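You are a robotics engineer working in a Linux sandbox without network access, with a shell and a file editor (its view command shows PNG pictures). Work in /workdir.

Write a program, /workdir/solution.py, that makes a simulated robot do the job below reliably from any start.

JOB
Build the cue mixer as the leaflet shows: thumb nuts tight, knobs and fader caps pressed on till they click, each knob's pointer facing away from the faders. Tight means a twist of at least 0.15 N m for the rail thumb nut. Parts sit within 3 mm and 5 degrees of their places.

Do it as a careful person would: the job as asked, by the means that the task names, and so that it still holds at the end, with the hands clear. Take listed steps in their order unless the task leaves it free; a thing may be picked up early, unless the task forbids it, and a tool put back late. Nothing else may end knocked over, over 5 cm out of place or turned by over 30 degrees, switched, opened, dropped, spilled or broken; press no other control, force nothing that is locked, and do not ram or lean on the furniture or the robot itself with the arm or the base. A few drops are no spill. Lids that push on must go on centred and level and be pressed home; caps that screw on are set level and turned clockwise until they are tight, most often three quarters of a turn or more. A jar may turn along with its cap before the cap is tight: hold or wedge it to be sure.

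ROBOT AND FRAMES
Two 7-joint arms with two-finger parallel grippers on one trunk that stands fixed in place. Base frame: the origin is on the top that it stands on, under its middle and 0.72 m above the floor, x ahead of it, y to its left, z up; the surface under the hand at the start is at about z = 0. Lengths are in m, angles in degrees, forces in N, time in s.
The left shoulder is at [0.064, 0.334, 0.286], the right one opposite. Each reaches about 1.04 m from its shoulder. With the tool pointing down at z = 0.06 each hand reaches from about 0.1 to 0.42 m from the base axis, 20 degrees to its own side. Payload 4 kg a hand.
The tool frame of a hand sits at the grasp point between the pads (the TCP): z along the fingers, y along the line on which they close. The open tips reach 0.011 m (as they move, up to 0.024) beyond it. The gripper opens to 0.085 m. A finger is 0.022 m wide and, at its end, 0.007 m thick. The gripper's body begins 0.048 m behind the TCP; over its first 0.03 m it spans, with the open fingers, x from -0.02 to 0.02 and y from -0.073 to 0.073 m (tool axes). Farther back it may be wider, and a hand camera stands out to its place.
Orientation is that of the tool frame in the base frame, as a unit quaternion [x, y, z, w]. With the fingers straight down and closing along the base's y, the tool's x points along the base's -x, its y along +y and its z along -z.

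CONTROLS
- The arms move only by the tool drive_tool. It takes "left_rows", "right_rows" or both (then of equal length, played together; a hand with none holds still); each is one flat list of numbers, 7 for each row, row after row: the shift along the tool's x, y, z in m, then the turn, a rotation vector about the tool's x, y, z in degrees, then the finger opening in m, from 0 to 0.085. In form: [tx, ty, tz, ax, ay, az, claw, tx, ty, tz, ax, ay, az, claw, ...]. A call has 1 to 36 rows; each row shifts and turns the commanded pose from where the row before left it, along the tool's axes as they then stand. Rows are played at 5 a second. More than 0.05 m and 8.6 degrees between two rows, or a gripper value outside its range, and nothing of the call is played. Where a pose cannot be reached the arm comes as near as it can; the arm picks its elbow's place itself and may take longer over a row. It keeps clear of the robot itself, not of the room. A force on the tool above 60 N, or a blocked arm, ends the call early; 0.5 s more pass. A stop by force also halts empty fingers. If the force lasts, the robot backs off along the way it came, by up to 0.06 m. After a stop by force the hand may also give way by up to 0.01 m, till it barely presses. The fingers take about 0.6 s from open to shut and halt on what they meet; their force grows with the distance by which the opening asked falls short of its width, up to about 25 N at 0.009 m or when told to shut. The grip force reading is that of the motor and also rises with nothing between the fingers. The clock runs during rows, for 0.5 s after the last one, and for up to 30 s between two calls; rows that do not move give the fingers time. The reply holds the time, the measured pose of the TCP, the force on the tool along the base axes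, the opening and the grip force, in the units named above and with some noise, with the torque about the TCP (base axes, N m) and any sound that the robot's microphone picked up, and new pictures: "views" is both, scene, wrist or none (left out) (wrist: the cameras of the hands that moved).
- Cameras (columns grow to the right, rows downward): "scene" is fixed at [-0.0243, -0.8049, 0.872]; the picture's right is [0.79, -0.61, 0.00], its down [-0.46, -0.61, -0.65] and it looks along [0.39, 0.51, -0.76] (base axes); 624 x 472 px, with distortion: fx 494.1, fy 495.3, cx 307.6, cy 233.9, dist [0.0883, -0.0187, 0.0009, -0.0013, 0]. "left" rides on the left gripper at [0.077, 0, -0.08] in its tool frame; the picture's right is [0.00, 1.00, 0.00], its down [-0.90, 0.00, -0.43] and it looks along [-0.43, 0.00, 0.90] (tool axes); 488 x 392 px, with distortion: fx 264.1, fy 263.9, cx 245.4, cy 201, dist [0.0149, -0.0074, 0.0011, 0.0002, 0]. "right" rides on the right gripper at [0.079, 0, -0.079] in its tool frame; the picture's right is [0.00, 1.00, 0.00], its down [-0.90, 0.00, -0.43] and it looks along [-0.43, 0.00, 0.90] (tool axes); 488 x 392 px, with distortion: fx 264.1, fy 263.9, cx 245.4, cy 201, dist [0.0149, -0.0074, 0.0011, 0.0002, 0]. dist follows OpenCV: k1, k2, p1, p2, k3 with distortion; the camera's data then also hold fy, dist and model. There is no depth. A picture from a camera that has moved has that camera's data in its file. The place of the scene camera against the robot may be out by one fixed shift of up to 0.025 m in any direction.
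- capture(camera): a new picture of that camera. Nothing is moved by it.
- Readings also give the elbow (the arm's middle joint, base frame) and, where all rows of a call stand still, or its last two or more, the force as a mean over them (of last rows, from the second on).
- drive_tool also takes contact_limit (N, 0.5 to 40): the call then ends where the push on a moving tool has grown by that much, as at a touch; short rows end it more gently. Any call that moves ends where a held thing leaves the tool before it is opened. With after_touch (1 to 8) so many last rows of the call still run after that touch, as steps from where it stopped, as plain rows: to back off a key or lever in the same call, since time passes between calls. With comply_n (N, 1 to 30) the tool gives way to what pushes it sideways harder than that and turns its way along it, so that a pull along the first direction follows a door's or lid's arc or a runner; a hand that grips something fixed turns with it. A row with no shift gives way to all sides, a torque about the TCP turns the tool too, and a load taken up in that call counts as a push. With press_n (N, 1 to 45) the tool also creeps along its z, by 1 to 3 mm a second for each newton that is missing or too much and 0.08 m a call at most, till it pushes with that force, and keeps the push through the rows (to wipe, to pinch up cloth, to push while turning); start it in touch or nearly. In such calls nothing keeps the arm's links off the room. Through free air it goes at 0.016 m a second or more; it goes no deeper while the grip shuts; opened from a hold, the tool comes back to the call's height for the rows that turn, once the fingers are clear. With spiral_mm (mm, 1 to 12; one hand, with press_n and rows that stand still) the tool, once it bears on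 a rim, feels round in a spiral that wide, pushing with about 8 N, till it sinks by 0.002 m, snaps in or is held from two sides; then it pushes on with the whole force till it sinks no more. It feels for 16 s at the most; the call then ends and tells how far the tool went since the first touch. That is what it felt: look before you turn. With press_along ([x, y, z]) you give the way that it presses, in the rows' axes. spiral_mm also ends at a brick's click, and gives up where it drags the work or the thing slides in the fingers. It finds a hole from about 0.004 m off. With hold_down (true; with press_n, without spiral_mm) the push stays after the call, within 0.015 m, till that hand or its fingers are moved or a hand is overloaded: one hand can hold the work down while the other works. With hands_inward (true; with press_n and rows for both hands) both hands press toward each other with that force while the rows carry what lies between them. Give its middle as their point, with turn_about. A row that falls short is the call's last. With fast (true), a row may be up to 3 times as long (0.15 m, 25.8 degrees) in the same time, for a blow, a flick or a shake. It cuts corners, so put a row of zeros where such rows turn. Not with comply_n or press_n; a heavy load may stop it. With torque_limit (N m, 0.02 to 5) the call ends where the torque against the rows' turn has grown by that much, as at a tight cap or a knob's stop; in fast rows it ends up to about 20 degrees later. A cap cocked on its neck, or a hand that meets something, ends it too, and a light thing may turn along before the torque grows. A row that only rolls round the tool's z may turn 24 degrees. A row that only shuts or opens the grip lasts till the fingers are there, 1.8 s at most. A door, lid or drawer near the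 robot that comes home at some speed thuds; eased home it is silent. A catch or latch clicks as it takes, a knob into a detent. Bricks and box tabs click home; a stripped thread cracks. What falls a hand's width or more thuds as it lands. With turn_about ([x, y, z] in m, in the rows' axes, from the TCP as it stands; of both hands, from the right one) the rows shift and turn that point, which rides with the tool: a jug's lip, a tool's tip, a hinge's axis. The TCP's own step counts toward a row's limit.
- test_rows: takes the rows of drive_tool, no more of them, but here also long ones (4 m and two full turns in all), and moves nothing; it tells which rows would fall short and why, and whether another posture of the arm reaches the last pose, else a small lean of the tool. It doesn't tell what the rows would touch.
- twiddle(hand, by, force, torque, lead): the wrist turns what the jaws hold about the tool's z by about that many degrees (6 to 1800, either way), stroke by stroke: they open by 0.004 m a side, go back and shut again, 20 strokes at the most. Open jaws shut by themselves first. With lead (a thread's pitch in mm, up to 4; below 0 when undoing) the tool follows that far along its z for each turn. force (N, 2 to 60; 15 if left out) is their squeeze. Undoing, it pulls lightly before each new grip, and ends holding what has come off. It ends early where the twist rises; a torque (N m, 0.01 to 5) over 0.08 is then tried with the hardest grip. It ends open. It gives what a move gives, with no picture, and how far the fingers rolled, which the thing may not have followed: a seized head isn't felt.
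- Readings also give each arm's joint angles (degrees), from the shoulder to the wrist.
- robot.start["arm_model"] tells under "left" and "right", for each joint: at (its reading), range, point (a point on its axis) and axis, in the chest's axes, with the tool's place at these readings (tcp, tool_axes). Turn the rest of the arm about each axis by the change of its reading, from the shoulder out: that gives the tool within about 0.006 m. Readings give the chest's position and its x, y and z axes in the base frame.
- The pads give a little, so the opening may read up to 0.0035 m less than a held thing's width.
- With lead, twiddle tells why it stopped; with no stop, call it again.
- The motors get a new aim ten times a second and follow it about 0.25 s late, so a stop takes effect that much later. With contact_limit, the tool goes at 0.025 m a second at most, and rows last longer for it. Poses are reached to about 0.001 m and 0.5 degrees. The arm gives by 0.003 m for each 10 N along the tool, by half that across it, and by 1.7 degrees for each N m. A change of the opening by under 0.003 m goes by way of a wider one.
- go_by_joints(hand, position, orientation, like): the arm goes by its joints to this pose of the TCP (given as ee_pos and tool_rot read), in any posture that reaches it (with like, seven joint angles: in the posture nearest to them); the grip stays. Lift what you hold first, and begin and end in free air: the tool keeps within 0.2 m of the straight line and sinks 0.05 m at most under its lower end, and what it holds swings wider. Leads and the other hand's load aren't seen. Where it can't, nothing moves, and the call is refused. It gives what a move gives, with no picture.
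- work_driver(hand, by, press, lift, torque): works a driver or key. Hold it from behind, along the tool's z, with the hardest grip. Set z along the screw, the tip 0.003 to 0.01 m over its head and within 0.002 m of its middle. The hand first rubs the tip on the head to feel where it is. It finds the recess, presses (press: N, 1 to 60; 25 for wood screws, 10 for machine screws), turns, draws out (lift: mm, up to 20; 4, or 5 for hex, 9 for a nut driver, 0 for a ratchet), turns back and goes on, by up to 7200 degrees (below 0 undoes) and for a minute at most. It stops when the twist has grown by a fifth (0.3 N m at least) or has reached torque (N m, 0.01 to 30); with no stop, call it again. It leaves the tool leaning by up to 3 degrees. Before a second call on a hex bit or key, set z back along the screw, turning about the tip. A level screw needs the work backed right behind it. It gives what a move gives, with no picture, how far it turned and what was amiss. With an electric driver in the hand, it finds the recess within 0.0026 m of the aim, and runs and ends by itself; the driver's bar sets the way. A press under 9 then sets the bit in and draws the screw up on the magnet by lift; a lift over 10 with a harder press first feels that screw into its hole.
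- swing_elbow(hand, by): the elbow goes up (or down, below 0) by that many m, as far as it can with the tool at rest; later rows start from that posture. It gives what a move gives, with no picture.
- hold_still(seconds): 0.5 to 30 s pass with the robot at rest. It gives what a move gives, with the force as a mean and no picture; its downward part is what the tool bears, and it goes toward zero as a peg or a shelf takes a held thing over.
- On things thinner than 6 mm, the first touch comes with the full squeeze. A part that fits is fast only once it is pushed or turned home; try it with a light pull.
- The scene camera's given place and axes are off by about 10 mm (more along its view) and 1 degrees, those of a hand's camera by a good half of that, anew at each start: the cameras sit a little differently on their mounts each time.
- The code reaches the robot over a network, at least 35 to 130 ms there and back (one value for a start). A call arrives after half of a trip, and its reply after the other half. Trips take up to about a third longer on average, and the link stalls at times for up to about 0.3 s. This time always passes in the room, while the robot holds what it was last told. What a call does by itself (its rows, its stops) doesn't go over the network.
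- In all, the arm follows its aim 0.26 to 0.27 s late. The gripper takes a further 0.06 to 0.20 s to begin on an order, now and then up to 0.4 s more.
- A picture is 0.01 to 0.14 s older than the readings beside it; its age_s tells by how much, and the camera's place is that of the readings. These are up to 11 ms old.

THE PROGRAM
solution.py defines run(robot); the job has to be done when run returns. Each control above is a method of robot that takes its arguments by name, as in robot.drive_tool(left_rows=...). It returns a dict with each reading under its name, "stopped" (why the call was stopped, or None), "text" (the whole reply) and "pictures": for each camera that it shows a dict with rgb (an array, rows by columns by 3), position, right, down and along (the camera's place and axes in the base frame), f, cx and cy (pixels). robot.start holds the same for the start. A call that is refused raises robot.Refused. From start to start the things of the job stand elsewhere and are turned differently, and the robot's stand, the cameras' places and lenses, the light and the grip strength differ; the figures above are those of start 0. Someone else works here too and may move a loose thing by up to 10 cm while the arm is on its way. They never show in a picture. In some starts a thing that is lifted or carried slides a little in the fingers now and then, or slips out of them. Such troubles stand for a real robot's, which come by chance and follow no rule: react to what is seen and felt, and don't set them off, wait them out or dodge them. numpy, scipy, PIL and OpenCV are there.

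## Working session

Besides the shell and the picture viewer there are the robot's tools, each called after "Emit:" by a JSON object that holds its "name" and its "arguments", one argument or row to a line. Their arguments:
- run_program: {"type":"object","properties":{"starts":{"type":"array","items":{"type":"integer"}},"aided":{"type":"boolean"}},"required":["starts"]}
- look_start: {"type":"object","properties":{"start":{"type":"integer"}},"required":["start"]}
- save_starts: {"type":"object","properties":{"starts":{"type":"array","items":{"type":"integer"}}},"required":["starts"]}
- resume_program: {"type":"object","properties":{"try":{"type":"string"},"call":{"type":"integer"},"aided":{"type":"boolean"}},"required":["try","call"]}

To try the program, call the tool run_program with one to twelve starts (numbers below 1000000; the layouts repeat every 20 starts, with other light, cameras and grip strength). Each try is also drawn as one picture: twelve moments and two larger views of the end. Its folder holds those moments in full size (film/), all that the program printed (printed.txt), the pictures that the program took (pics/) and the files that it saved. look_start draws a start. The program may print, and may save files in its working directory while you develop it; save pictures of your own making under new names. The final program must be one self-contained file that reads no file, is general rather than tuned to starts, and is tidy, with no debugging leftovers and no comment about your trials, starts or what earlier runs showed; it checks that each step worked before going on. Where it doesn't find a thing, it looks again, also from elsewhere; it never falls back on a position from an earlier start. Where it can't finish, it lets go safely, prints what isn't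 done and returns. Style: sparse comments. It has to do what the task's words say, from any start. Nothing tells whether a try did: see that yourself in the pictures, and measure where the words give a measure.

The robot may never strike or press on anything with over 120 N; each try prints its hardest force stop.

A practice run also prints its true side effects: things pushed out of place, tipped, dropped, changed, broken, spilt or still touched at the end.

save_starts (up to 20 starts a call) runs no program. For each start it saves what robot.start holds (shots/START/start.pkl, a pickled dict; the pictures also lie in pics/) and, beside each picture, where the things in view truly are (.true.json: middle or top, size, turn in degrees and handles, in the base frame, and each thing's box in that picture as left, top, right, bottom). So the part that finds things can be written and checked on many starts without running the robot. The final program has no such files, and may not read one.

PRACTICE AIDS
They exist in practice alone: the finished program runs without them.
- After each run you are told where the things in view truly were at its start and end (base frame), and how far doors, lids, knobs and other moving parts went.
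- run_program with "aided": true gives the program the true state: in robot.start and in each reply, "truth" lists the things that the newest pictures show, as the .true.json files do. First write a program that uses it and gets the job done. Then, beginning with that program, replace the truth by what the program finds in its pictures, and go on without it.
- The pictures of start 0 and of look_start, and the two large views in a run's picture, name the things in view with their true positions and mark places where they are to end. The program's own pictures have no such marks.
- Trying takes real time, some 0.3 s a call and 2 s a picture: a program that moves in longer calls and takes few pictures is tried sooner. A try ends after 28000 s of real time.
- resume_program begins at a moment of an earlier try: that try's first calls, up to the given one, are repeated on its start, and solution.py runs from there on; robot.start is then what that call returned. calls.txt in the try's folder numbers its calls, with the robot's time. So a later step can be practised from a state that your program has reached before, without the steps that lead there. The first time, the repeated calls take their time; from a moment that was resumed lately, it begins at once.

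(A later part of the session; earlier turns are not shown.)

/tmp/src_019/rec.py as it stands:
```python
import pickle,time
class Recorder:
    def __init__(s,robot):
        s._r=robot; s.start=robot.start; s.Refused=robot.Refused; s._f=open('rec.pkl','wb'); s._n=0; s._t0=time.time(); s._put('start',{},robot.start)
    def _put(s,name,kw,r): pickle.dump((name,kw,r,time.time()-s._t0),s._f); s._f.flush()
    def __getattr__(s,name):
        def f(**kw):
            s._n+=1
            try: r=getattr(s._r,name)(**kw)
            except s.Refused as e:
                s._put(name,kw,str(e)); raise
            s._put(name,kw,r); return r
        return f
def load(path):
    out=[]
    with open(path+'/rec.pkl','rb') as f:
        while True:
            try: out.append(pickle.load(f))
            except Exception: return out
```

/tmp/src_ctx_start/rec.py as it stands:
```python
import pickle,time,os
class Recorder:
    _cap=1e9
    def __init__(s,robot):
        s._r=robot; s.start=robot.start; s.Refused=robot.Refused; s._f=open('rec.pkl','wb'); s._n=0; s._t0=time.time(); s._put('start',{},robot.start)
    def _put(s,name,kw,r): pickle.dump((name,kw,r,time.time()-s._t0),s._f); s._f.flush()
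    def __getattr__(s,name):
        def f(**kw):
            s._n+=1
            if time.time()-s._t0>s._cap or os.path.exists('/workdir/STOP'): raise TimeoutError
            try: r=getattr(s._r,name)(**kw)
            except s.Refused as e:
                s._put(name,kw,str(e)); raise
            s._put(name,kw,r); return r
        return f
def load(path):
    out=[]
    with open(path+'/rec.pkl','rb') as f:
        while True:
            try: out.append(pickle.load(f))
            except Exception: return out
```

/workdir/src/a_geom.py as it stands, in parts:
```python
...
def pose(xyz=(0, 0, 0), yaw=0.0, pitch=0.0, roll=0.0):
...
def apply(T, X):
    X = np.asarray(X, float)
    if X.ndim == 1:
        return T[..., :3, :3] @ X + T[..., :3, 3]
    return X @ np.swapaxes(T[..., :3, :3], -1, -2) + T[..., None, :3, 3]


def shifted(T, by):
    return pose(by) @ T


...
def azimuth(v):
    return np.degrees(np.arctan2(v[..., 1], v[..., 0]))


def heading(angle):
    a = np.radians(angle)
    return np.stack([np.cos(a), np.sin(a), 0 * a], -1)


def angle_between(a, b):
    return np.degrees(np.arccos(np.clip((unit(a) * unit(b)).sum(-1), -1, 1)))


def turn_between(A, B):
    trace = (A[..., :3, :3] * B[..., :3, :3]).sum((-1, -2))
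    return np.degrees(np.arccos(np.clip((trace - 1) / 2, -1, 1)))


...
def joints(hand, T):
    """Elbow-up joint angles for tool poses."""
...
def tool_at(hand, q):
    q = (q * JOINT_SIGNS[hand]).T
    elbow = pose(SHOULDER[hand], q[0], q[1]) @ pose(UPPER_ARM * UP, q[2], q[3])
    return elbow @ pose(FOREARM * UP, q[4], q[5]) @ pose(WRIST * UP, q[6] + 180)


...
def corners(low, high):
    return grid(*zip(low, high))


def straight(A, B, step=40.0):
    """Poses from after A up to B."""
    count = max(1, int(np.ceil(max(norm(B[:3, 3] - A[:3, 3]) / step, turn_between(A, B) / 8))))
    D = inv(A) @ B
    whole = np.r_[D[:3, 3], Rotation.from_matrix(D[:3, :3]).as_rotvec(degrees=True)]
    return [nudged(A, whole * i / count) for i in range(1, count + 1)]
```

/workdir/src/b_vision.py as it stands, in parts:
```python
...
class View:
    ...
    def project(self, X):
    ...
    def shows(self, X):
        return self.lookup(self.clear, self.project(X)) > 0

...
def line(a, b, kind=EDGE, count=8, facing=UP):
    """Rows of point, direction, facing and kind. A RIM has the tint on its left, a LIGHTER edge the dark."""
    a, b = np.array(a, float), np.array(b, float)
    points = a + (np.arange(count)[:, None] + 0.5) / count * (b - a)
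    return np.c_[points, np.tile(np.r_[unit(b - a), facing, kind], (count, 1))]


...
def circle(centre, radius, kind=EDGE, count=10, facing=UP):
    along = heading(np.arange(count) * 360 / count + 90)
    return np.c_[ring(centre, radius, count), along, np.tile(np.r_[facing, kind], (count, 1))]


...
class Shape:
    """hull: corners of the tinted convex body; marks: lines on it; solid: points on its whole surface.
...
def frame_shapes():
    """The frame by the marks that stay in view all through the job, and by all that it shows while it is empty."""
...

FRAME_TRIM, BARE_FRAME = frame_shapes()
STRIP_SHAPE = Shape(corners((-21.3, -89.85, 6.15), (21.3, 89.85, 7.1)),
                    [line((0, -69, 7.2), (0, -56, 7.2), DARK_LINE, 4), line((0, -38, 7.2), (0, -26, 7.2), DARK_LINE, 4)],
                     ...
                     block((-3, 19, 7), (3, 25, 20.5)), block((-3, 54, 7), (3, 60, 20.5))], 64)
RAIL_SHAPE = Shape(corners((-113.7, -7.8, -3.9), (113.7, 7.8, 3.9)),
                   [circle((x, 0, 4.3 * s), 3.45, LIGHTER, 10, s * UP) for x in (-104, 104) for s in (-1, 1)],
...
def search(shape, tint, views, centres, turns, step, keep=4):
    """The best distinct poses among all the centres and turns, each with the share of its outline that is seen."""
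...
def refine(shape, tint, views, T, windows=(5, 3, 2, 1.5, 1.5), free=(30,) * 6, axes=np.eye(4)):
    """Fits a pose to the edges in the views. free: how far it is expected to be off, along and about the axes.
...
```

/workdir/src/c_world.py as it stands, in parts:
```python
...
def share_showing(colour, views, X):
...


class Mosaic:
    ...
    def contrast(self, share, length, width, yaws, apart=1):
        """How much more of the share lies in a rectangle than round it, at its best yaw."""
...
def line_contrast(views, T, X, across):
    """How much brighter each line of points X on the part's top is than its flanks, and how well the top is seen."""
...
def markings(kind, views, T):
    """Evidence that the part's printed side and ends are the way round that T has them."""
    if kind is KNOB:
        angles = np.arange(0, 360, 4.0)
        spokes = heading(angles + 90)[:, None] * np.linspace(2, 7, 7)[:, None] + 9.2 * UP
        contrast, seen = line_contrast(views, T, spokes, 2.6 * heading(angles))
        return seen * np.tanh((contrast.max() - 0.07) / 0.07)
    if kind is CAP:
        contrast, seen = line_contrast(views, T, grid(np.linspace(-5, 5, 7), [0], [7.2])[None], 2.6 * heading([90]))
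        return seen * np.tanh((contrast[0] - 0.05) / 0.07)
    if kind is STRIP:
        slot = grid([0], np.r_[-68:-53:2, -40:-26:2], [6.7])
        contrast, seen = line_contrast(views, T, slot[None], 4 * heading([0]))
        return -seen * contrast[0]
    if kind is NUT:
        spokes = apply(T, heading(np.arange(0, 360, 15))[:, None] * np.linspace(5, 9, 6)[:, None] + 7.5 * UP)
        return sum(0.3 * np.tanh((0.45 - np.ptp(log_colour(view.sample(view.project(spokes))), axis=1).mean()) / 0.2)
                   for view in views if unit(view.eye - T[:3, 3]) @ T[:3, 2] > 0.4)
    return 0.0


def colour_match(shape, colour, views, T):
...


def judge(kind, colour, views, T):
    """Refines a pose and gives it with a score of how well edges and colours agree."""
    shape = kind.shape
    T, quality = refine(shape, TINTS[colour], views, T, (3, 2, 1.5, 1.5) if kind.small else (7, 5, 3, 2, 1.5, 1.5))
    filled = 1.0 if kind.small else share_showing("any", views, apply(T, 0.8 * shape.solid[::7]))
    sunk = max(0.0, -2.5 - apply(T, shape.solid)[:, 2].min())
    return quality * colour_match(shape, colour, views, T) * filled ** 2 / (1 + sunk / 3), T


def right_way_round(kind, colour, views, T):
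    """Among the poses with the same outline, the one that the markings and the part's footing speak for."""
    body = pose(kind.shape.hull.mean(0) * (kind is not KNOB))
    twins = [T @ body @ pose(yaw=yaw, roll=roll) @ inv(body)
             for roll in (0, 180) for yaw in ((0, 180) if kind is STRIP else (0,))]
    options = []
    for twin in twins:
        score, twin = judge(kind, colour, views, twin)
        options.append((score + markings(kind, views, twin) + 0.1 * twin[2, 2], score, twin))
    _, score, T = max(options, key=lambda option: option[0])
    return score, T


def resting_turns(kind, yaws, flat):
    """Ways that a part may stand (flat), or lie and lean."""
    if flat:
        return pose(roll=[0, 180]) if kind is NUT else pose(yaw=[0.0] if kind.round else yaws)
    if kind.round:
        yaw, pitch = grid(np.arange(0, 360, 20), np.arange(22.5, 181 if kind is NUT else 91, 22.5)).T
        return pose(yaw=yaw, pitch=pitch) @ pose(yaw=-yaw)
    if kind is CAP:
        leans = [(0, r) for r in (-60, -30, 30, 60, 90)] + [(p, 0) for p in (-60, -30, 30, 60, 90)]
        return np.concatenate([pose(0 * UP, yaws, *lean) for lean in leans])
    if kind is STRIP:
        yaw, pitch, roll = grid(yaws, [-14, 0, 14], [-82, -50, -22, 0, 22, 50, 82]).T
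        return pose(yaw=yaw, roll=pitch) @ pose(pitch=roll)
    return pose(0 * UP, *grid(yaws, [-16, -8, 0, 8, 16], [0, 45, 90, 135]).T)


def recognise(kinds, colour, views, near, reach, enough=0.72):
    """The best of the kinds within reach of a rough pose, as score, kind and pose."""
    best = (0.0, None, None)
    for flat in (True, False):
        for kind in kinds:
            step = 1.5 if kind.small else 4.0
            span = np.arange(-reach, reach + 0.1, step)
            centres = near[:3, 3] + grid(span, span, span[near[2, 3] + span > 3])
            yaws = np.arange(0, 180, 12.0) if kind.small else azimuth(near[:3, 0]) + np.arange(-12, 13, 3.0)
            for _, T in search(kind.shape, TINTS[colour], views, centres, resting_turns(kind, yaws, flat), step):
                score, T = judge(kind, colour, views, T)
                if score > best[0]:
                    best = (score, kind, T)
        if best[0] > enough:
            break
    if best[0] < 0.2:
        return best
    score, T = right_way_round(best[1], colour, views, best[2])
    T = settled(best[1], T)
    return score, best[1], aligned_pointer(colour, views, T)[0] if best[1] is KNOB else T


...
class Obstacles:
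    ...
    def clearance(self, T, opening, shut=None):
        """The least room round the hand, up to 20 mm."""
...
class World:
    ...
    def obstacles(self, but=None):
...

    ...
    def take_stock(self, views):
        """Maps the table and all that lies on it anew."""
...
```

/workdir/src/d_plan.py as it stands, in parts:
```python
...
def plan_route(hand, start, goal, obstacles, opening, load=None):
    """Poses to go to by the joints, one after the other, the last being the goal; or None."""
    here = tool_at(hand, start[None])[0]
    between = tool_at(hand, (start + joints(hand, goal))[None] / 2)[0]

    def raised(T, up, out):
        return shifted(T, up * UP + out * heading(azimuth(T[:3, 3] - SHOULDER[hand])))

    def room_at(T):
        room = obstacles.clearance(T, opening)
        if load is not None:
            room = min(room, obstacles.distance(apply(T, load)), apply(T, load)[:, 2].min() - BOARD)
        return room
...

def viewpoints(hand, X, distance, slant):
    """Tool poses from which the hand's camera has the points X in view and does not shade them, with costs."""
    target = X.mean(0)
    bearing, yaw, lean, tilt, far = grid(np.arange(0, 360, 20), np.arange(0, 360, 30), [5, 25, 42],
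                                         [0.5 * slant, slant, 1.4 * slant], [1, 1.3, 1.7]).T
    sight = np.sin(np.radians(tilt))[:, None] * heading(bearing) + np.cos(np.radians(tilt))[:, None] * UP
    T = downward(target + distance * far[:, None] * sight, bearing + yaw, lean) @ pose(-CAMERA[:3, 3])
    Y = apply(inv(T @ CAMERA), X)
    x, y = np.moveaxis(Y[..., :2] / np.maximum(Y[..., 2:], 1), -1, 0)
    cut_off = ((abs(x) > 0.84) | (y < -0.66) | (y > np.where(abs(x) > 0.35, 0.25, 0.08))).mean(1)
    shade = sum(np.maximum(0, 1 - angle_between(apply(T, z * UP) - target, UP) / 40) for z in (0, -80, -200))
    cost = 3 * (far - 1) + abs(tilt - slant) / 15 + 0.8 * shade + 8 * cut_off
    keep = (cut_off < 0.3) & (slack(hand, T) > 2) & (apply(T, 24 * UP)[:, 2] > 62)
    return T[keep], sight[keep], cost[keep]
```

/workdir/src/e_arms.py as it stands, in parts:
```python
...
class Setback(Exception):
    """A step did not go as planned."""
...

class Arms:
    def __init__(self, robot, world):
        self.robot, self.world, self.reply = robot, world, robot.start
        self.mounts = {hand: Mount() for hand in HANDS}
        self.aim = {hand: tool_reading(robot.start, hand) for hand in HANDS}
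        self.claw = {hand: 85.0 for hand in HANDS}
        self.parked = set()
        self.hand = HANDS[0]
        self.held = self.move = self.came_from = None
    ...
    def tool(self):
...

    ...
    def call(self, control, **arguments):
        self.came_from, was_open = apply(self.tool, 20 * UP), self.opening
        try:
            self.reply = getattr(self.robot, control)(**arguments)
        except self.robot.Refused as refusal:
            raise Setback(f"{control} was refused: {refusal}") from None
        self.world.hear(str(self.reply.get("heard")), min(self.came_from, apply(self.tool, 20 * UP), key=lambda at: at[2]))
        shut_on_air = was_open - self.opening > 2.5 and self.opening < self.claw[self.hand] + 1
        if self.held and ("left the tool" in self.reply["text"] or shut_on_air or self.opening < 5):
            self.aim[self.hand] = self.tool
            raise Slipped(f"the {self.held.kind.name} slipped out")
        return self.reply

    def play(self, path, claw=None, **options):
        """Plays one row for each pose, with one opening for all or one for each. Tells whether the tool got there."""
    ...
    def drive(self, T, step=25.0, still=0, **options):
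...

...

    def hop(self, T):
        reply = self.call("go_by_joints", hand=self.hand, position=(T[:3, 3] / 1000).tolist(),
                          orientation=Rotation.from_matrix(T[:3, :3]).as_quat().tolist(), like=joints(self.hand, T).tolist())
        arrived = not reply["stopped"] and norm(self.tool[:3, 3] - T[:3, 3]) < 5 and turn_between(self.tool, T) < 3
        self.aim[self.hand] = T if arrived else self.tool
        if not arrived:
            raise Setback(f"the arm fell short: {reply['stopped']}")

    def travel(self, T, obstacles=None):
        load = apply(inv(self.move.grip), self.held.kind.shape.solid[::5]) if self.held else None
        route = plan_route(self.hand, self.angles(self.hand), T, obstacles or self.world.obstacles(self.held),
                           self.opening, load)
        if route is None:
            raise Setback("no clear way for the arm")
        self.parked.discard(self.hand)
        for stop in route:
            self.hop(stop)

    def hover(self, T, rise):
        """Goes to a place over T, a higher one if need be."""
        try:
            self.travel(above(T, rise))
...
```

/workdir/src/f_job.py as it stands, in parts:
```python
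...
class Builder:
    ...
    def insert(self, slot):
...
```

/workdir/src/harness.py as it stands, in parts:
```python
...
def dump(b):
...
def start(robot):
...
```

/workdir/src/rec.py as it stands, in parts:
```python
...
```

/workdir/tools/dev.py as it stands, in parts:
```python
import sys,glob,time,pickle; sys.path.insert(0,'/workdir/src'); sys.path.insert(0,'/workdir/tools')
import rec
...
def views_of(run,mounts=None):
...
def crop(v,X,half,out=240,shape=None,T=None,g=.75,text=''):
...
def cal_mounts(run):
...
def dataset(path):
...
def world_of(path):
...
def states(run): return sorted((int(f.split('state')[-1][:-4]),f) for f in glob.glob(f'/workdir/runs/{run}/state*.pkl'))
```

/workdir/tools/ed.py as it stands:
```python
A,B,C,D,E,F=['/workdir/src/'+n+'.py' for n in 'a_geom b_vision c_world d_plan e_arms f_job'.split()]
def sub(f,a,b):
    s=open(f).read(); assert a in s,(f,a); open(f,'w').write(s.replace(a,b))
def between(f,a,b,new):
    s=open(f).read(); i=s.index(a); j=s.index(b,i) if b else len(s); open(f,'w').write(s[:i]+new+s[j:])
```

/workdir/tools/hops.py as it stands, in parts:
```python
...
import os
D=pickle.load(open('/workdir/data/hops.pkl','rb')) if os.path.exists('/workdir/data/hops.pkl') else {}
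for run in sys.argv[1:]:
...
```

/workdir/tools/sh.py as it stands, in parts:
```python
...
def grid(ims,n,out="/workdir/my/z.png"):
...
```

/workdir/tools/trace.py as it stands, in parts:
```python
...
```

View /workdir/my/z.png

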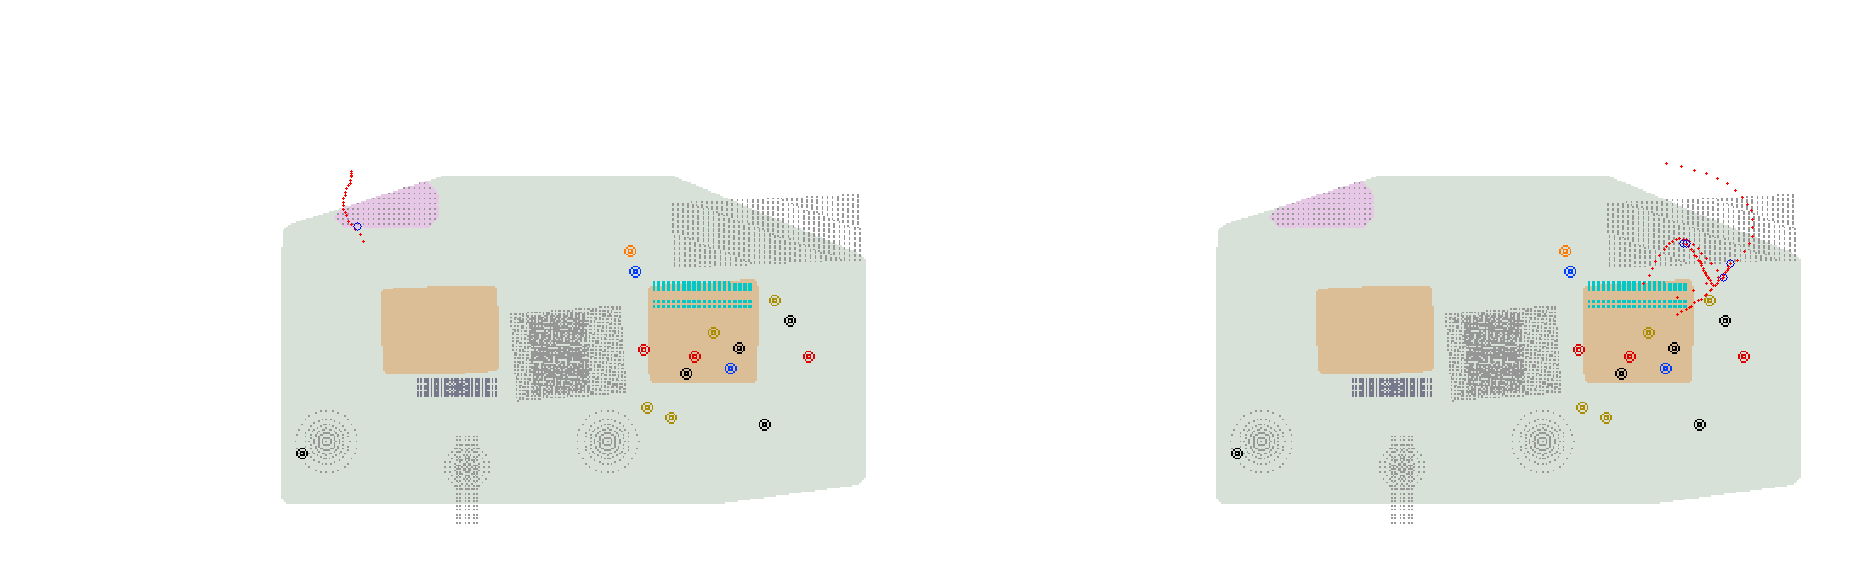

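```bash
cd /workdir; cat > /tmp/h4.py <<'E'
import sys; sys.path.insert(0,'/workdir/tools')
from dev import *
run='025_start56'; m,F=cal_mounts(run); vs,m,tr=views_of(run,m)
D=pickle.load(open('/workdir/data/hops.pkl','rb'))
s=1463; V=[v for v in vs if s<v.i<s+45 and abs(v.tool[2,3]-360)<3]
W=world_of([f for n,f in states(run) if n<1720][-1]); W.take_stock(V); O=W.obstacles()
for c in (1718,1720,1902,1903,1904):
    if (run,c) not in D: continue
    d=D[run,c]; print(c,[int(O.clearance(T,d['op'])) for T in tool_at(d['h'],np.linspace(d['a'],d['like'],21))], tool_at(d['h'],d['b'][None])[0,:3,3].round())
ims=[]
for v in [v for v in vs if 1712<=v.i<=1724][-3:]+[v for v in vs if 1894<=v.i<=1910][-5:]:
    im=(255*(v.rgb/255.)**.75).astype(np.uint8)
    X=np.concatenate(W.leaflet+W.clutter[-1:]); X=X[(X-v.eye)@v.T[:3,2]>20]
    for u in v.project(X): cv2.circle(im,tuple(np.clip(u,-99,999).astype(int).tolist()),1,(0,255,255),-1)
    cv2.putText(im,str(v.i),(5,20),0,.6,(255,0,255),2); ims.append(im)
mont(ims,4)
E
python3 /tmp/h4.py; python3 tools/trace.py 025_start56:1718-1722,1900-1905 | cut -c1-200
```

```text
1718 [20, 20, 20, 20, 20, 20, 20, 20, 20, 20, 20, 15, 9, 5, 1, 2, 7, 13, 17, 18, 18] [527. 239. 121.]
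1720 [18, 4, 2, 0, -5, -11, -11, -18, -20, -20, -20, -20, -19, -17, -17, -12, -6, 1, 8, 13, 17] [562. 257. 103.]
1902 [20, 20, 20, 20, 20, 20, 20, 20, 20, 20, 20, 20, 20, 20, 20, 20, 20, 20, 20, 20, 20] [ 475. -774.  289.]
1903 [20, 20, 20, 20, 20, 20, 20, 20, 20, 20, 20, 20, 20, 20, 20, 20, 20, 20, 20, 20, 20] [ 443. -759.  295.]
1904 [20, 20, 20, 20, 20, 20, 20, 20, 20, 20, 20, 20, 20, 20, 20, 20, 20, 20, 20, 20, 20] [ 525. -662.  259.]
== 025_start56
1718 gl 4964.0 527.7,237.2,120.9 yaw-100 o3.3 g0 F -0.3,-0.7,0.4 Tz 0.02 q3=0   
1719 dl 4964.8 527.9,237.1,121.2 yaw-100 o3.3 g0 F 0.1,-0.1,-0.1 Tz 0.0 q3=0   PIC
1720 gl 4967.4 561.7,255.8,102.3 yaw-111 o4.0 g0 F -4.0,0.9,4.0 Tz 0.02 q3=-2  stopped: the force on the tool passed its limit at 74 N (the readings  
1721 gl 4968.9 463.0,271.0,143.0 yaw-111 o3.8 g0 F -0.1,1.2,0.3 Tz 0.0 q3=-1   
1722 gl 4976.5 506.7,-0.2,179.0 yaw-40 o3.8 g0 F 0.1,-0.6,0.0 Tz 0.0 q3=-1   
1900 dr 5481.1 712.6,-623.4,256.9 yaw-180 o4.2 g0 F -0.1,0.1,-0.0 Tz -0.02 q3=2   PIC
1901 gr 5485.3 711.7,-625.0,338.0 yaw-180 o4.2 g0 F 0.0,0.4,-1.6 Tz 0.0 q3=2   
1902 gr 5490.1 476.0,-774.1,288.4 yaw-134 o4.2 g0 F -0.4,0.0,0.0 Tz 0.02 q3=4  stopped: the force on the tool passed its limit at 68 N (the readings  
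1903 gr 5491.5 444.3,-758.5,293.7 yaw-128 o4.2 g0 F 1.6,1.7,-2.2 Tz -0.19 q3=5  stopped: the force on the tool passed its limit at 72 N (the readings  
1904 gr 5497.0 527.6,-661.9,258.5 yaw-146 o4.2 g0 F -0.8,0.2,2.5 Tz 0.09 q3=9  stopped: the arm was blocked (hand on something outside) 
1905 gr 5499.3 529.5,-673.8,236.7 yaw-138 o4.2 g0 F 1.2,-6.3,3.2 Tz 0.51 q3=21  stopped: the force on the tool passed its limit at 62 N (the readings  
```

View /workdir/my/z.png

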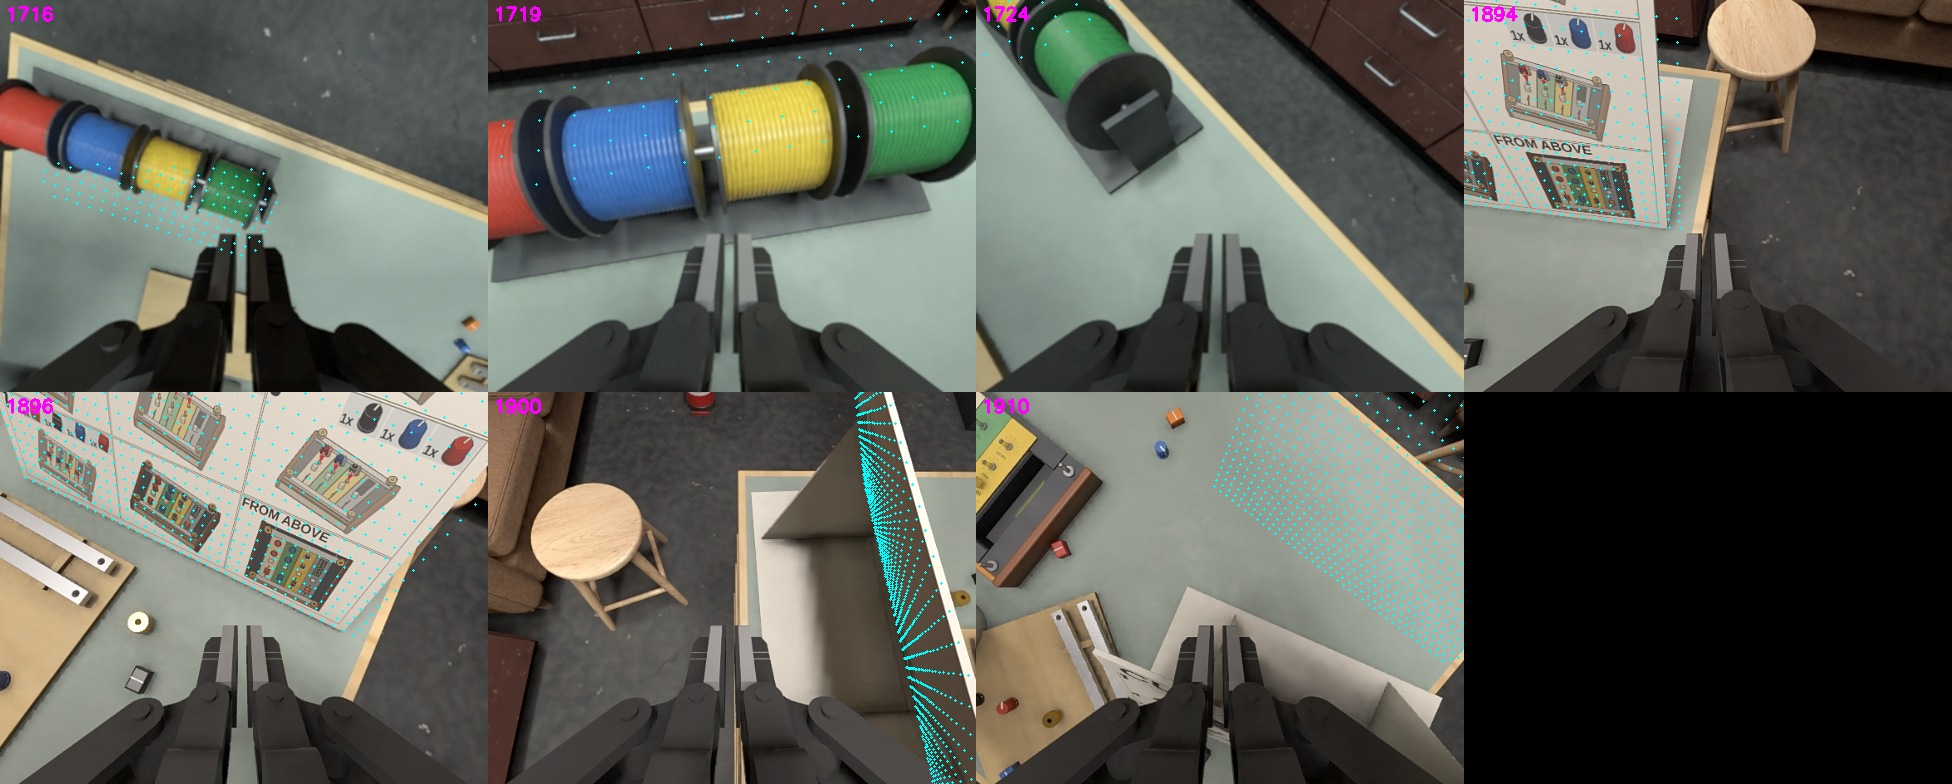

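```bash
cd /workdir; python3 - <<'E'
exec(open('tools/ed.py').read())
sub(D,'''def viewpoints(hand''','''def short_hops(hand, a, b):
    """Joint angles from after a up to b, so close together that the robot makes no detour between them."""
    X = tool_at(hand, np.linspace(a, b, 9))[:, :3, 3]
    if norm(X - np.linspace(X[0], X[-1], 9), axis=1).max() < 165 and X[[0, -1], 2].min() - X[:, 2].min() < 35:
        return [b]
    return short_hops(hand, a, (a + b) / 2) + short_hops(hand, (a + b) / 2, b)


def viewpoints(hand''')
sub(E,'''class Arms:''','''class Refusal(Setback):
    """The robot did not take a call."""


class Arms:''')
sub(E,'raise Setback(f"{control} was refused','raise Refusal(f"{control} was refused')
between(E,'    def hop(self, T):','    def travel(','''    def hop(self, T, angles):
        """Goes to a pose by the joints or, if that is refused, the same way by rows."""
        hand = self.hand
        try:
            self.call("go_by_joints", hand=hand, position=(T[:3, 3] / 1000).tolist(),
                      orientation=Rotation.from_matrix(T[:3, :3]).as_quat().tolist(), like=angles.tolist())
        except Refusal:
            stops = [self.aim[hand], *tool_at(hand, np.linspace(self.angles(hand), angles, 7)[1:-1]), T]
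            self.play([step for A, B in zip(stops, stops[1:]) for step in straight(A, B, 20)])
        arrived = not self.reply["stopped"] and norm(self.tool[:3, 3] - T[:3, 3]) < 5 and turn_between(self.tool, T) < 3
        self.aim[hand] = T if arrived else self.tool
        if not arrived:
            reason = self.reply["stopped"]
            self.drive(shifted(self.tool, 50 * UP), 10)
            raise Setback(f"the arm fell short: {reason}")

''')
sub(E,'''        for stop in route:
            self.hop(stop)
''','''        for stop in route:
            *between, last = short_hops(self.hand, self.angles(self.hand), joints(self.hand, stop))
            for angles in between:
                self.hop(tool_at(self.hand, angles), angles)
            self.hop(stop, last)
''')
sub(D,'''    here = tool_at(hand, start[None])[0]
    between = tool_at(hand, (start + joints(hand, goal))[None] / 2)[0]
''','''    here, between = tool_at(hand, start), tool_at(hand, (start + joints(hand, goal)) / 2)
''')
E
cat > /tmp/l1.py <<'E'
import sys; sys.path.insert(0,'/workdir/tools')
from dev import *
run='025_start56'; m,F=cal_mounts(run); vs,m,tr=views_of(run,m)
print(tool_at('left',np.array([10.,20,0,90,0,70,0])))
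x=[t for t in tr if t['name']=='master strip'][0]; print(x)
P=np.array(x['centre'])*1000
V=[v for v in vs if v.shows(P) and (v.i<45 or 113<=v.i<=118 or 283<=v.i<=288)]
mont([crop(v,P,125,390,text=str(v.i)) for v in V][:12],4)
E
python3 /tmp/l1.py
```

```text
[[  0.98  -0.17   0.   492.59]
 [ -0.17  -0.98  -0.   253.72]
 [  0.     0.    -1.   264.43]
 [  0.     0.     0.     1.  ]]
{'name': 'master strip', 'centre': [0.182, 0.025, 0.021], 'size': [0.043, 0.18, 0.044], 'yaw': 177.0, 'tilt': 82, 'foot_top_z': [-0.004, 0.045]}
```

View /workdir/my/z.png

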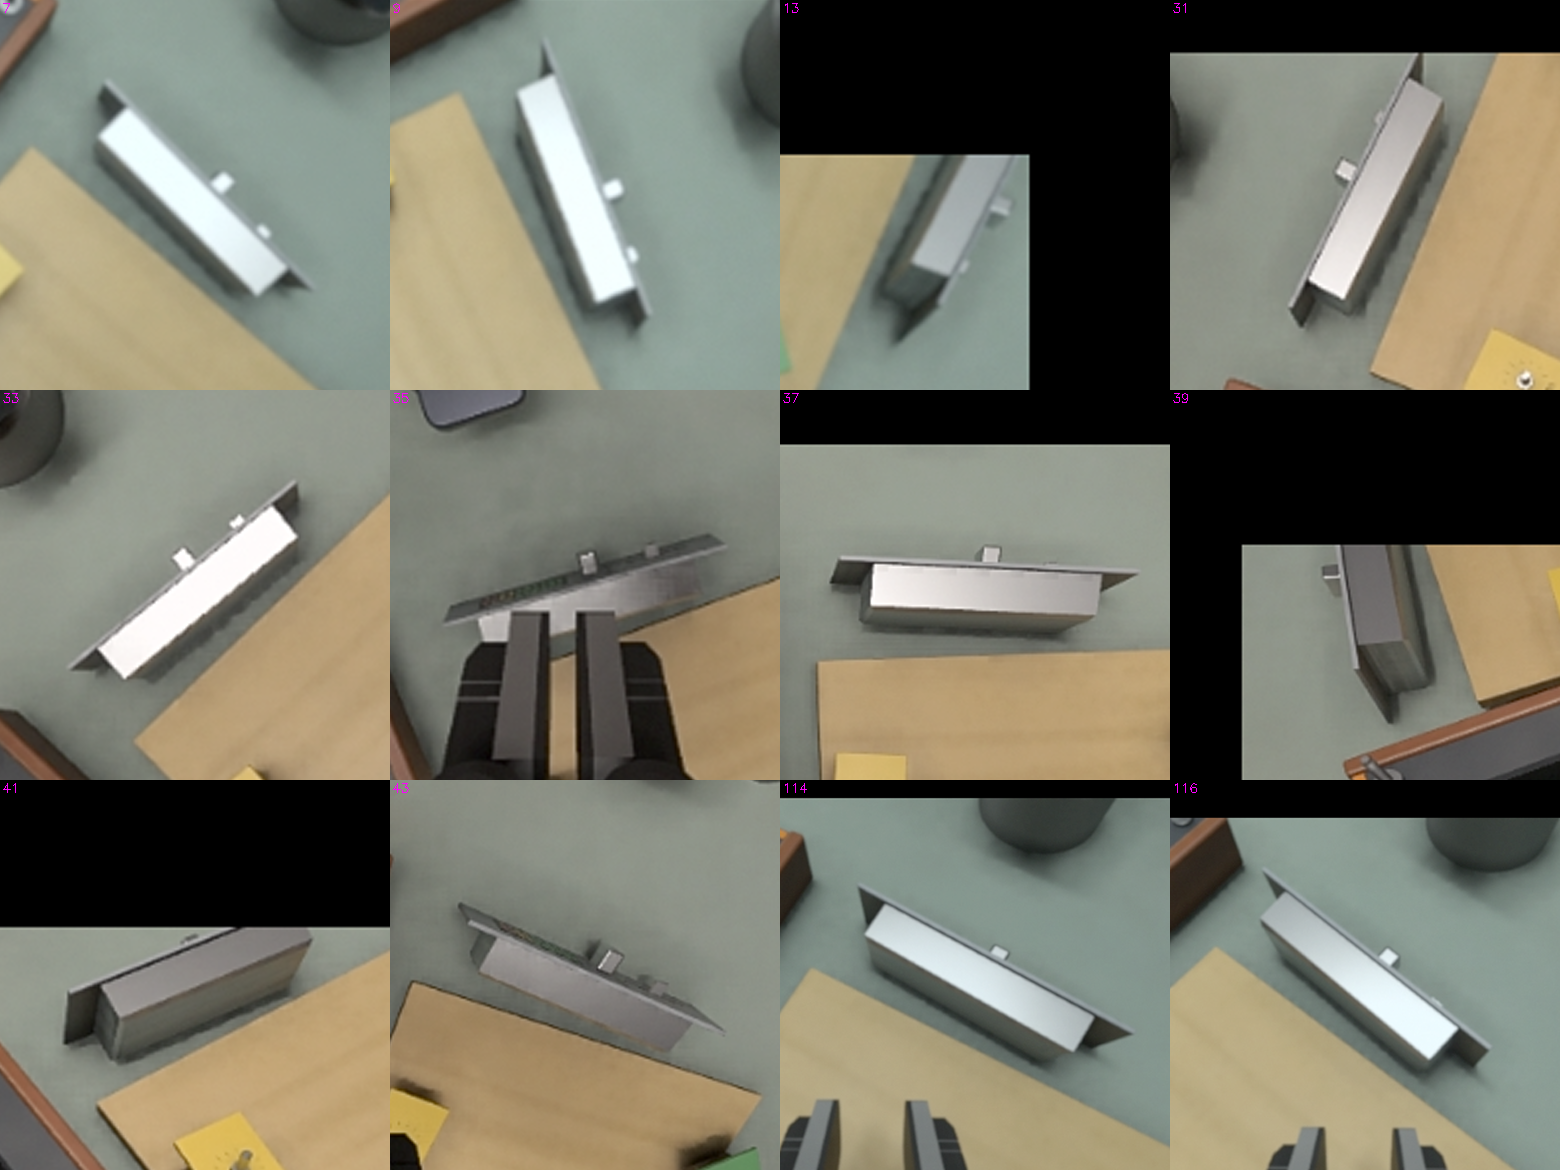

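```bash
cd /workdir; cat > /tmp/l2.py <<'E'
import sys; sys.path.insert(0,'/workdir/tools')
from dev import *
run='025_start56'; m,F=cal_mounts(run); vs,m,tr=views_of(run,m)
P=np.array([182,25,21.])
V=[v for v in vs if v.i<1700 and v.shows(P+grid([0],[-95,0,95],[0,20])).all() and norm(v.eye-P)<330]
print([v.i for v in V])
U=[]
for v in V:
    if all(norm(v.eye-u.eye)>40 for u in U): U.append(v)
V=U[:12]; print([v.i for v in V])
pickle.dump([dict(views=[dict(v.__dict__,mount=v.mount.__dict__,clear=np.packbits(v.clear)) for v in V])],open('data/lying.pkl','wb'))
E
python3 /tmp/l2.py; cat > /tmp/l3.py <<'E'
import sys; sys.path.insert(0,'/workdir/tools')
from dev import *
V=dataset('data/lying.pkl')[0]['views']; P=np.array([182,25,21.])
def shape(hx=18,hy=70,z0=-22,z1=4):
    marks=[]
    for s in (-1,1):
        f=(s,0,0)
        loop=[(7*s,-6+6*s,11),(7*s,-6+6*s,21.5),(7*s,-6-6*s,21.5),(7*s,-6-6*s,11)]
        marks+=[line(a,b,RIM,5,f) for a,b in zip(loop,loop[1:])]
        marks+=[line((21.5*s,-88,7),(21.5*s,88,7),EDGE,16,f)]+[line((-5*s,y,5.5),(21*s,y,5.5),EDGE,5,f) for y in (-90,90)]
    return Shape(corners((-hx,-hy,z0),(hx,hy,z1)),marks,[STRIP_SHAPE.solid],48,True)
S=shape()
best=[]
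for yaw in (0,180):
  for p in (-82,82):
    T=pose(P,yaw-3,p); T,q=refine(S,TINTS['steel'],V,T,(7,5,3,2,1.5,1.5)); print(yaw,p,round(q,2),T[:3,3],angle_between(T[:3,2],UP),azimuth(T[:3,2])); best.append((q,T))
T=max(best,key=lambda b:b[0])[1]
mont([crop(v,P,105,520,S,T,text=str(v.i)) for v in V][:6],3)
E
python3 /tmp/l3.py
```

```text
[114, 116, 118, 126, 146, 148, 150, 152, 160, 162, 164, 166, 270, 272, 276, 282, 284, 286, 288, 294, 296, 298, 303, 307, 324, 326, 328, 333, 357, 359, 370, 372, 374, 376, 383, 385, 596, 598, 600, 606, 608, 610, 618, 620, 633, 635, 637, 643, 645, 647, 652, 656, 800, 802, 804, 1183, 1185, 1187, 1195, 1197, 1199, 1205, 1207, 1217, 1219, 1227, 1229, 1231, 1236, 1240, 1259, 1261, 1263, 1268, 1272, 1538]
[114, 116, 118, 126, 146, 148, 152, 160, 164, 166, 270, 272]
0 -82 0.49 [183.2   24.25  18.09] 90.99441535702273 177.4850880416187
0 82 0.23 [190.7  24.3  27.3] 43.17816352428853 -5.4333850986154975
180 -82 0.28 [176.78  23.91  23.88] 88.92801901669462 -1.164292221996537
180 82 0.53 [182.96  24.32  18.37] 90.15520869170825 177.39377510054118
```

View /workdir/my/z.png

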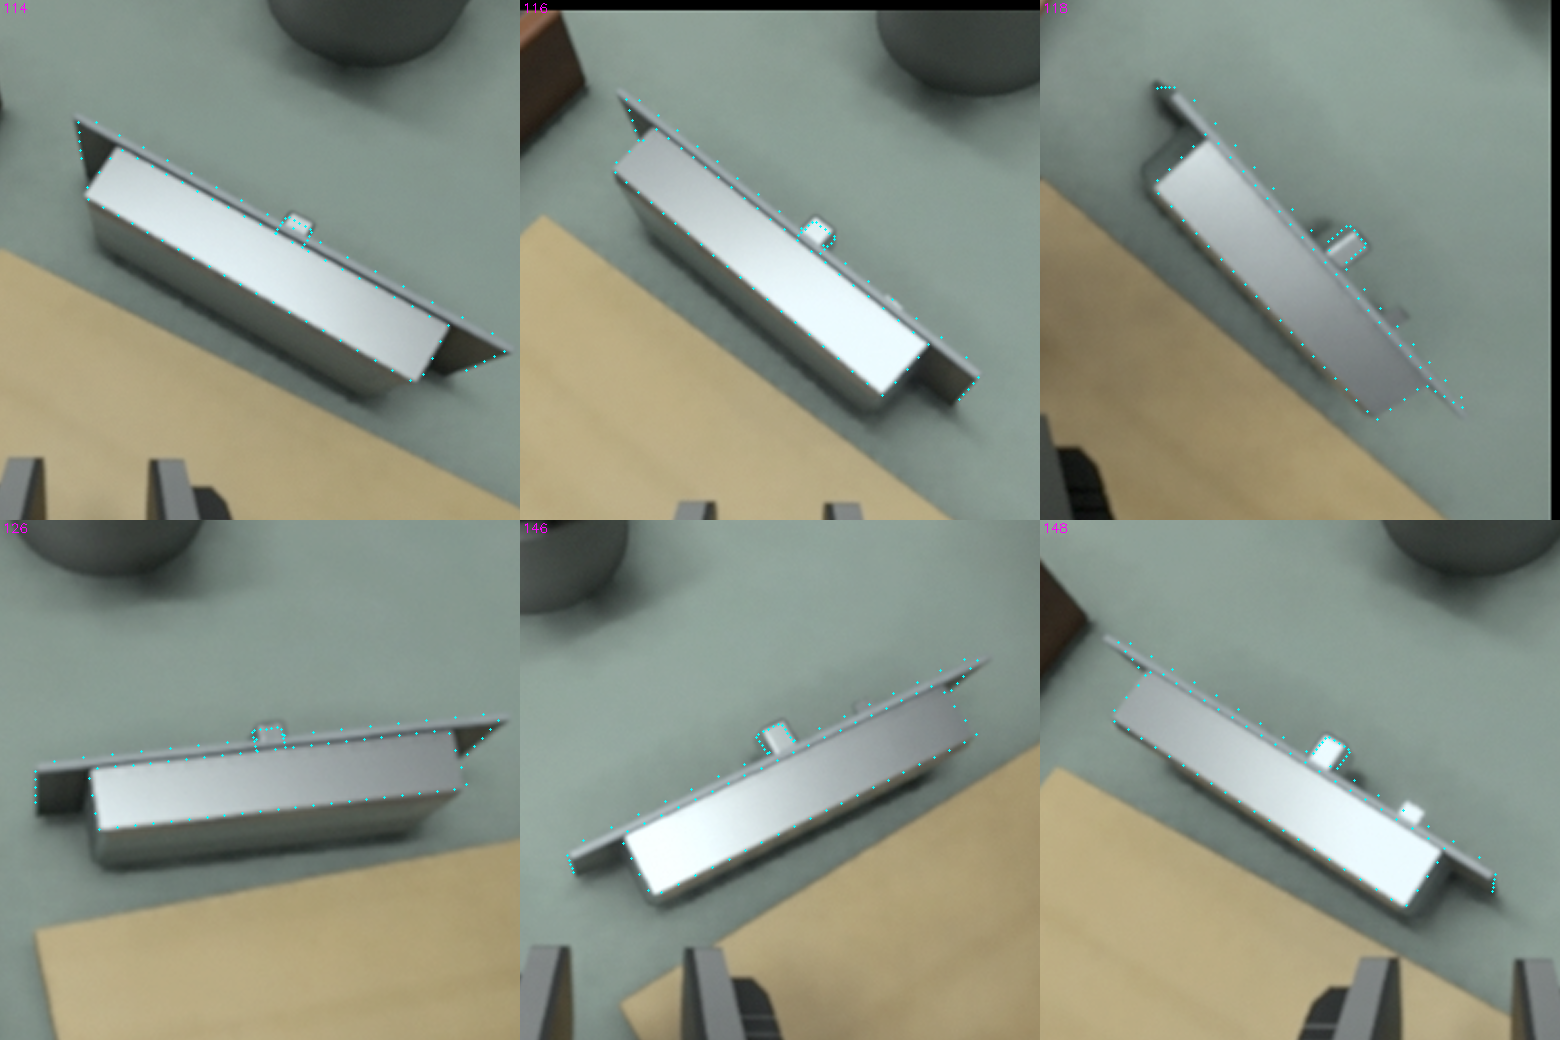

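```bash
cd /workdir; cat > /tmp/l4.py <<'E'
import sys; sys.path.insert(0,'/workdir/tools')
from dev import *
V=dataset('data/lying.pkl')[0]['views']
T=pose((182.3,24.5,20.7),177.4,82.2); print(T[:3,:3].round(2))
s=np.sign(T[2,0]); f=(s,0,0)
def fit(name,a,b,kind):
    S=Shape(None,[line(a,b,kind,12,f)],[STRIP_SHAPE.solid])
    U,q=refine(S,TINTS['steel'],V,T,(3,2,2,1.5,1.5) if kind==RIM else (2,2,1.5,1.5),(5,5,5,.001,.001,.001),T)
    print(name,a,b,(inv(T)@U)[:3,3].round(2),round(q,2))
loop=[(7*s,-6+6*s,13),(7*s,-6+6*s,21.5),(7*s,-6-6*s,21.5),(7*s,-6-6*s,13)]
for a,b in zip(loop,loop[1:]): fit('handle',np.array(a),np.array(b),RIM)
loop=[(18*s,70*s,-22),(18*s,70*s,3),(18*s,-70*s,3),(18*s,-70*s,-22),(18*s,70*s,-22)]
for a,b in zip(loop,loop[1:]): fit('body',np.array(a),np.array(b),RIM)
fit('panel',np.array((21.5*s,88*s,7)),np.array((21.5*s,-88*s,7)),RIM)
fit('panel',np.array((21.5*s,88*s,7)),np.array((21.5*s,-88*s,7)),EDGE)
for y in (-90,90): fit('end',np.array((-5*s,y,5.5)),np.array((21*s,y,5.5)),EDGE)
E
python3 /tmp/l4.py
```

```text
[[-0.14 -0.05 -0.99]
 [ 0.01 -1.    0.04]
 [-0.99 -0.    0.14]]
handle [ -7. -12.  13.] [ -7.  -12.   21.5] [0.79 1.58 0.  ] 0.84
handle [ -7.  -12.   21.5] [-7.   0.  21.5] [ 0.65 -0.   -0.98] 0.8
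handle [-7.   0.  21.5] [-7.  0. 13.] [ 0.96 -1.14  0.  ] 0.85
body [-18. -70. -22.] [-18. -70.   3.] [0.3 0.6 0. ] 0.75
body [-18. -70.   3.] [-18.  70.   3.] [-1.65 -0.    0.23] 0.83
body [-18.  70.   3.] [-18.  70. -22.] [-0.   -0.54 -0.  ] 0.82
body [-18.  70. -22.] [-18. -70. -22.] [ 0.05 -0.    2.01] 0.94
panel [-21.5 -88.    7. ] [-21.5  88.    7. ] [-0.09 -0.   -0.29] 0.89
panel [-21.5 -88.    7. ] [-21.5  88.    7. ] [-0.09 -0.   -0.29] 0.9
end [  5.  -90.    5.5] [-21.  -90.    5.5] [-0.    0.2  -0.59] 0.69
end [ 5.  90.   5.5] [-21.   90.    5.5] [-0.    0.19 -0.11] 0.57
```

```bash
cd /workdir; python3 - <<'E'
exec(open('tools/ed.py').read())
sub(B,'''RAIL_SHAPE = Shape(''','''STRIP_BODY = Shape(corners((-18, -69.4, -20), (18, 69.4, 3.3)), strip_side(-1) + strip_side(1), [STRIP_SHAPE.solid], 48, True)
RAIL_SHAPE = Shape(''')
sub(B,'''FRAME_TRIM, BARE_FRAME = frame_shapes()
''','''def strip_side(s):
    """The marks of the handle and the panel on one side of a strip."""
    handle = [(6.2 * s, -5.9 + y * s, z) for y, z in [(4.6, 13), (4.6, 20.5), (-4.6, 20.5), (-4.6, 13)]]
    return ([line(a, b, RIM, 6, (s, 0, 0)) for a, b in zip(handle, handle[1:])]
            + [line((-5 * s, y, 5.3), (21 * s, y, 5.3), EDGE, 4, (s, 0, 0)) for y in (-90, 90)]
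            + [line((21.5 * s, -88, 6.7), (21.5 * s, 88, 6.7), EDGE, 16, (s, 0, 0))])


FRAME_TRIM, BARE_FRAME = frame_shapes()
''')
between(C,'def judge(','def right_way_round(','''def lies_on_side(kind, T):
    return kind is STRIP and abs(T[2, 0]) > 0.87


def judge(kind, colour, views, T):
    """Refines a pose and gives it with a score of how well edges and colours agree."""
    shape, tint = (STRIP_BODY, "steel") if lies_on_side(kind, T) else (kind.shape, colour)
    T, quality = refine(shape, TINTS[tint], views, T, (3, 2, 1.5, 1.5) if kind.small else (7, 5, 3, 2, 1.5, 1.5))
    if shape is STRIP_BODY:
        panel = grid([21 * np.sign(T[2, 0])], np.arange(-85, 86, 5), [5.5])
        quality *= np.interp(share_showing(colour, views, apply(T, panel)), [0, 0.4], [0.6, 1])
    else:
        quality *= colour_match(shape, colour, views, T)
        quality *= 1.0 if kind.small else share_showing("any", views, apply(T, 0.8 * shape.solid[::7])) ** 2
    sunk = max(0.0, -2.5 - apply(T, shape.solid)[:, 2].min())
    return quality / (1 + sunk / 3), T


''')
sub(C,'''        contrast, seen = line_contrast(views, T, slot[None], 4 * heading([0]))
        return -seen * contrast[0]
''','''        contrast, seen = line_contrast(views, T, slot[None], 4 * heading([0]))
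        return -seen * contrast[0] * (not lies_on_side(kind, T))
''')
sub(C,'[-82, -50, -22, 0, 22, 50, 82]','[-50, -22, 0, 22, 50]')
sub(C,'''            for _, T in search(kind.shape, TINTS[colour], views, centres, resting_turns(kind, yaws, flat), step):
''','''            found = search(kind.shape, TINTS[colour], views, centres, resting_turns(kind, yaws, flat), step)
            if kind is STRIP and not flat:
                lying = pose(0 * UP, *grid(yaws, [0], [-8, 0, 8]).T)[:, None] @ pose(pitch=[-82, 82])
                found += search(STRIP_BODY, TINTS["steel"], views, centres, lying.reshape(-1, 4, 4), step)
            for _, T in found:
''')
E
cat > /tmp/l5.py <<'E'
import sys; sys.path.insert(0,'/workdir/tools')
from dev import *
V=dataset('data/lying.pkl')[0]['views']
T0=pose((182.3,24.5,20.7),177.4,82.2)
rng=np.random.default_rng(0)
for k in range(8):
    v=[V[i] for i in rng.choice(len(V),3,replace=False)]
    near=pose(T0[:3,3]+rng.uniform(-10,10,3),177.4+rng.uniform(-5,5)+180*(k%2))
    out=[]
    for c in ('grey','cream','green'):
        t=time.time(); s,kd,T=recognise([STRIP],c,v,near,20); out.append(f'{c} {s:.2f} {(T-T0)[:3,3].round(1)} {turn_between(T,T0):.1f}')
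    print([x.i for x in v],*out,round(time.time()-t,1),'twin',round(judge(STRIP,'grey',v,T0@pose(yaw=180))[0],2))
E
python3 /tmp/l5.py
```

```text
[160, 152, 164] grey 0.76 [-0.3 -0.1  0.2] 0.7 cream 0.46 [-0.3 -0.1  0.2] 0.7 green 0.46 [-0.3 -0.1  0.2] 0.7 0.9 twin 0.64
[114, 164, 270] grey 0.64 [ 0.4 11.8  0.3] 179.6 cream 0.39 [ 0.4 11.8  0.3] 179.6 green 0.39 [ 0.4 11.8  0.3] 179.6 0.8 twin 0.6
[148, 114, 166] grey 0.82 [-0.1  0.   0.3] 0.4 cream 0.49 [-0.1  0.   0.3] 0.4 green 0.49 [-0.1  0.   0.3] 0.4 0.8 twin 0.68
[146, 114, 116] grey 0.66 [ 0.4 11.8  0.4] 180.0 cream 0.40 [ 0.4 11.8  0.4] 180.0 green 0.40 [ 0.4 11.8  0.4] 180.0 0.9 twin 0.63
[270, 146, 166] grey 0.85 [0.1 0.  0.4] 0.1 cream 0.51 [0.1 0.  0.4] 0.1 green 0.51 [0.1 0.  0.4] 0.1 0.7 twin 0.69
[152, 270, 164] grey 0.66 [ 0.3 11.9  0.5] 179.6 cream 0.39 [ 0.3 11.9  0.5] 179.6 green 0.39 [ 0.3 11.9  0.5] 179.6 0.7 twin 0.64
[164, 148, 126] grey 0.81 [-0.1 -0.1 -0.1] 0.2 cream 0.49 [-0.1 -0.1 -0.1] 0.2 green 0.49 [-0.1 -0.1 -0.1] 0.2 0.7 twin 0.65
[126, 118, 272] grey 0.68 [ 0.5 11.5  0.1] 179.6 cream 0.41 [ 0.5 11.5  0.1] 179.6 green 0.41 [ 0.5 11.5  0.1] 179.6 0.7 twin 0.68
```

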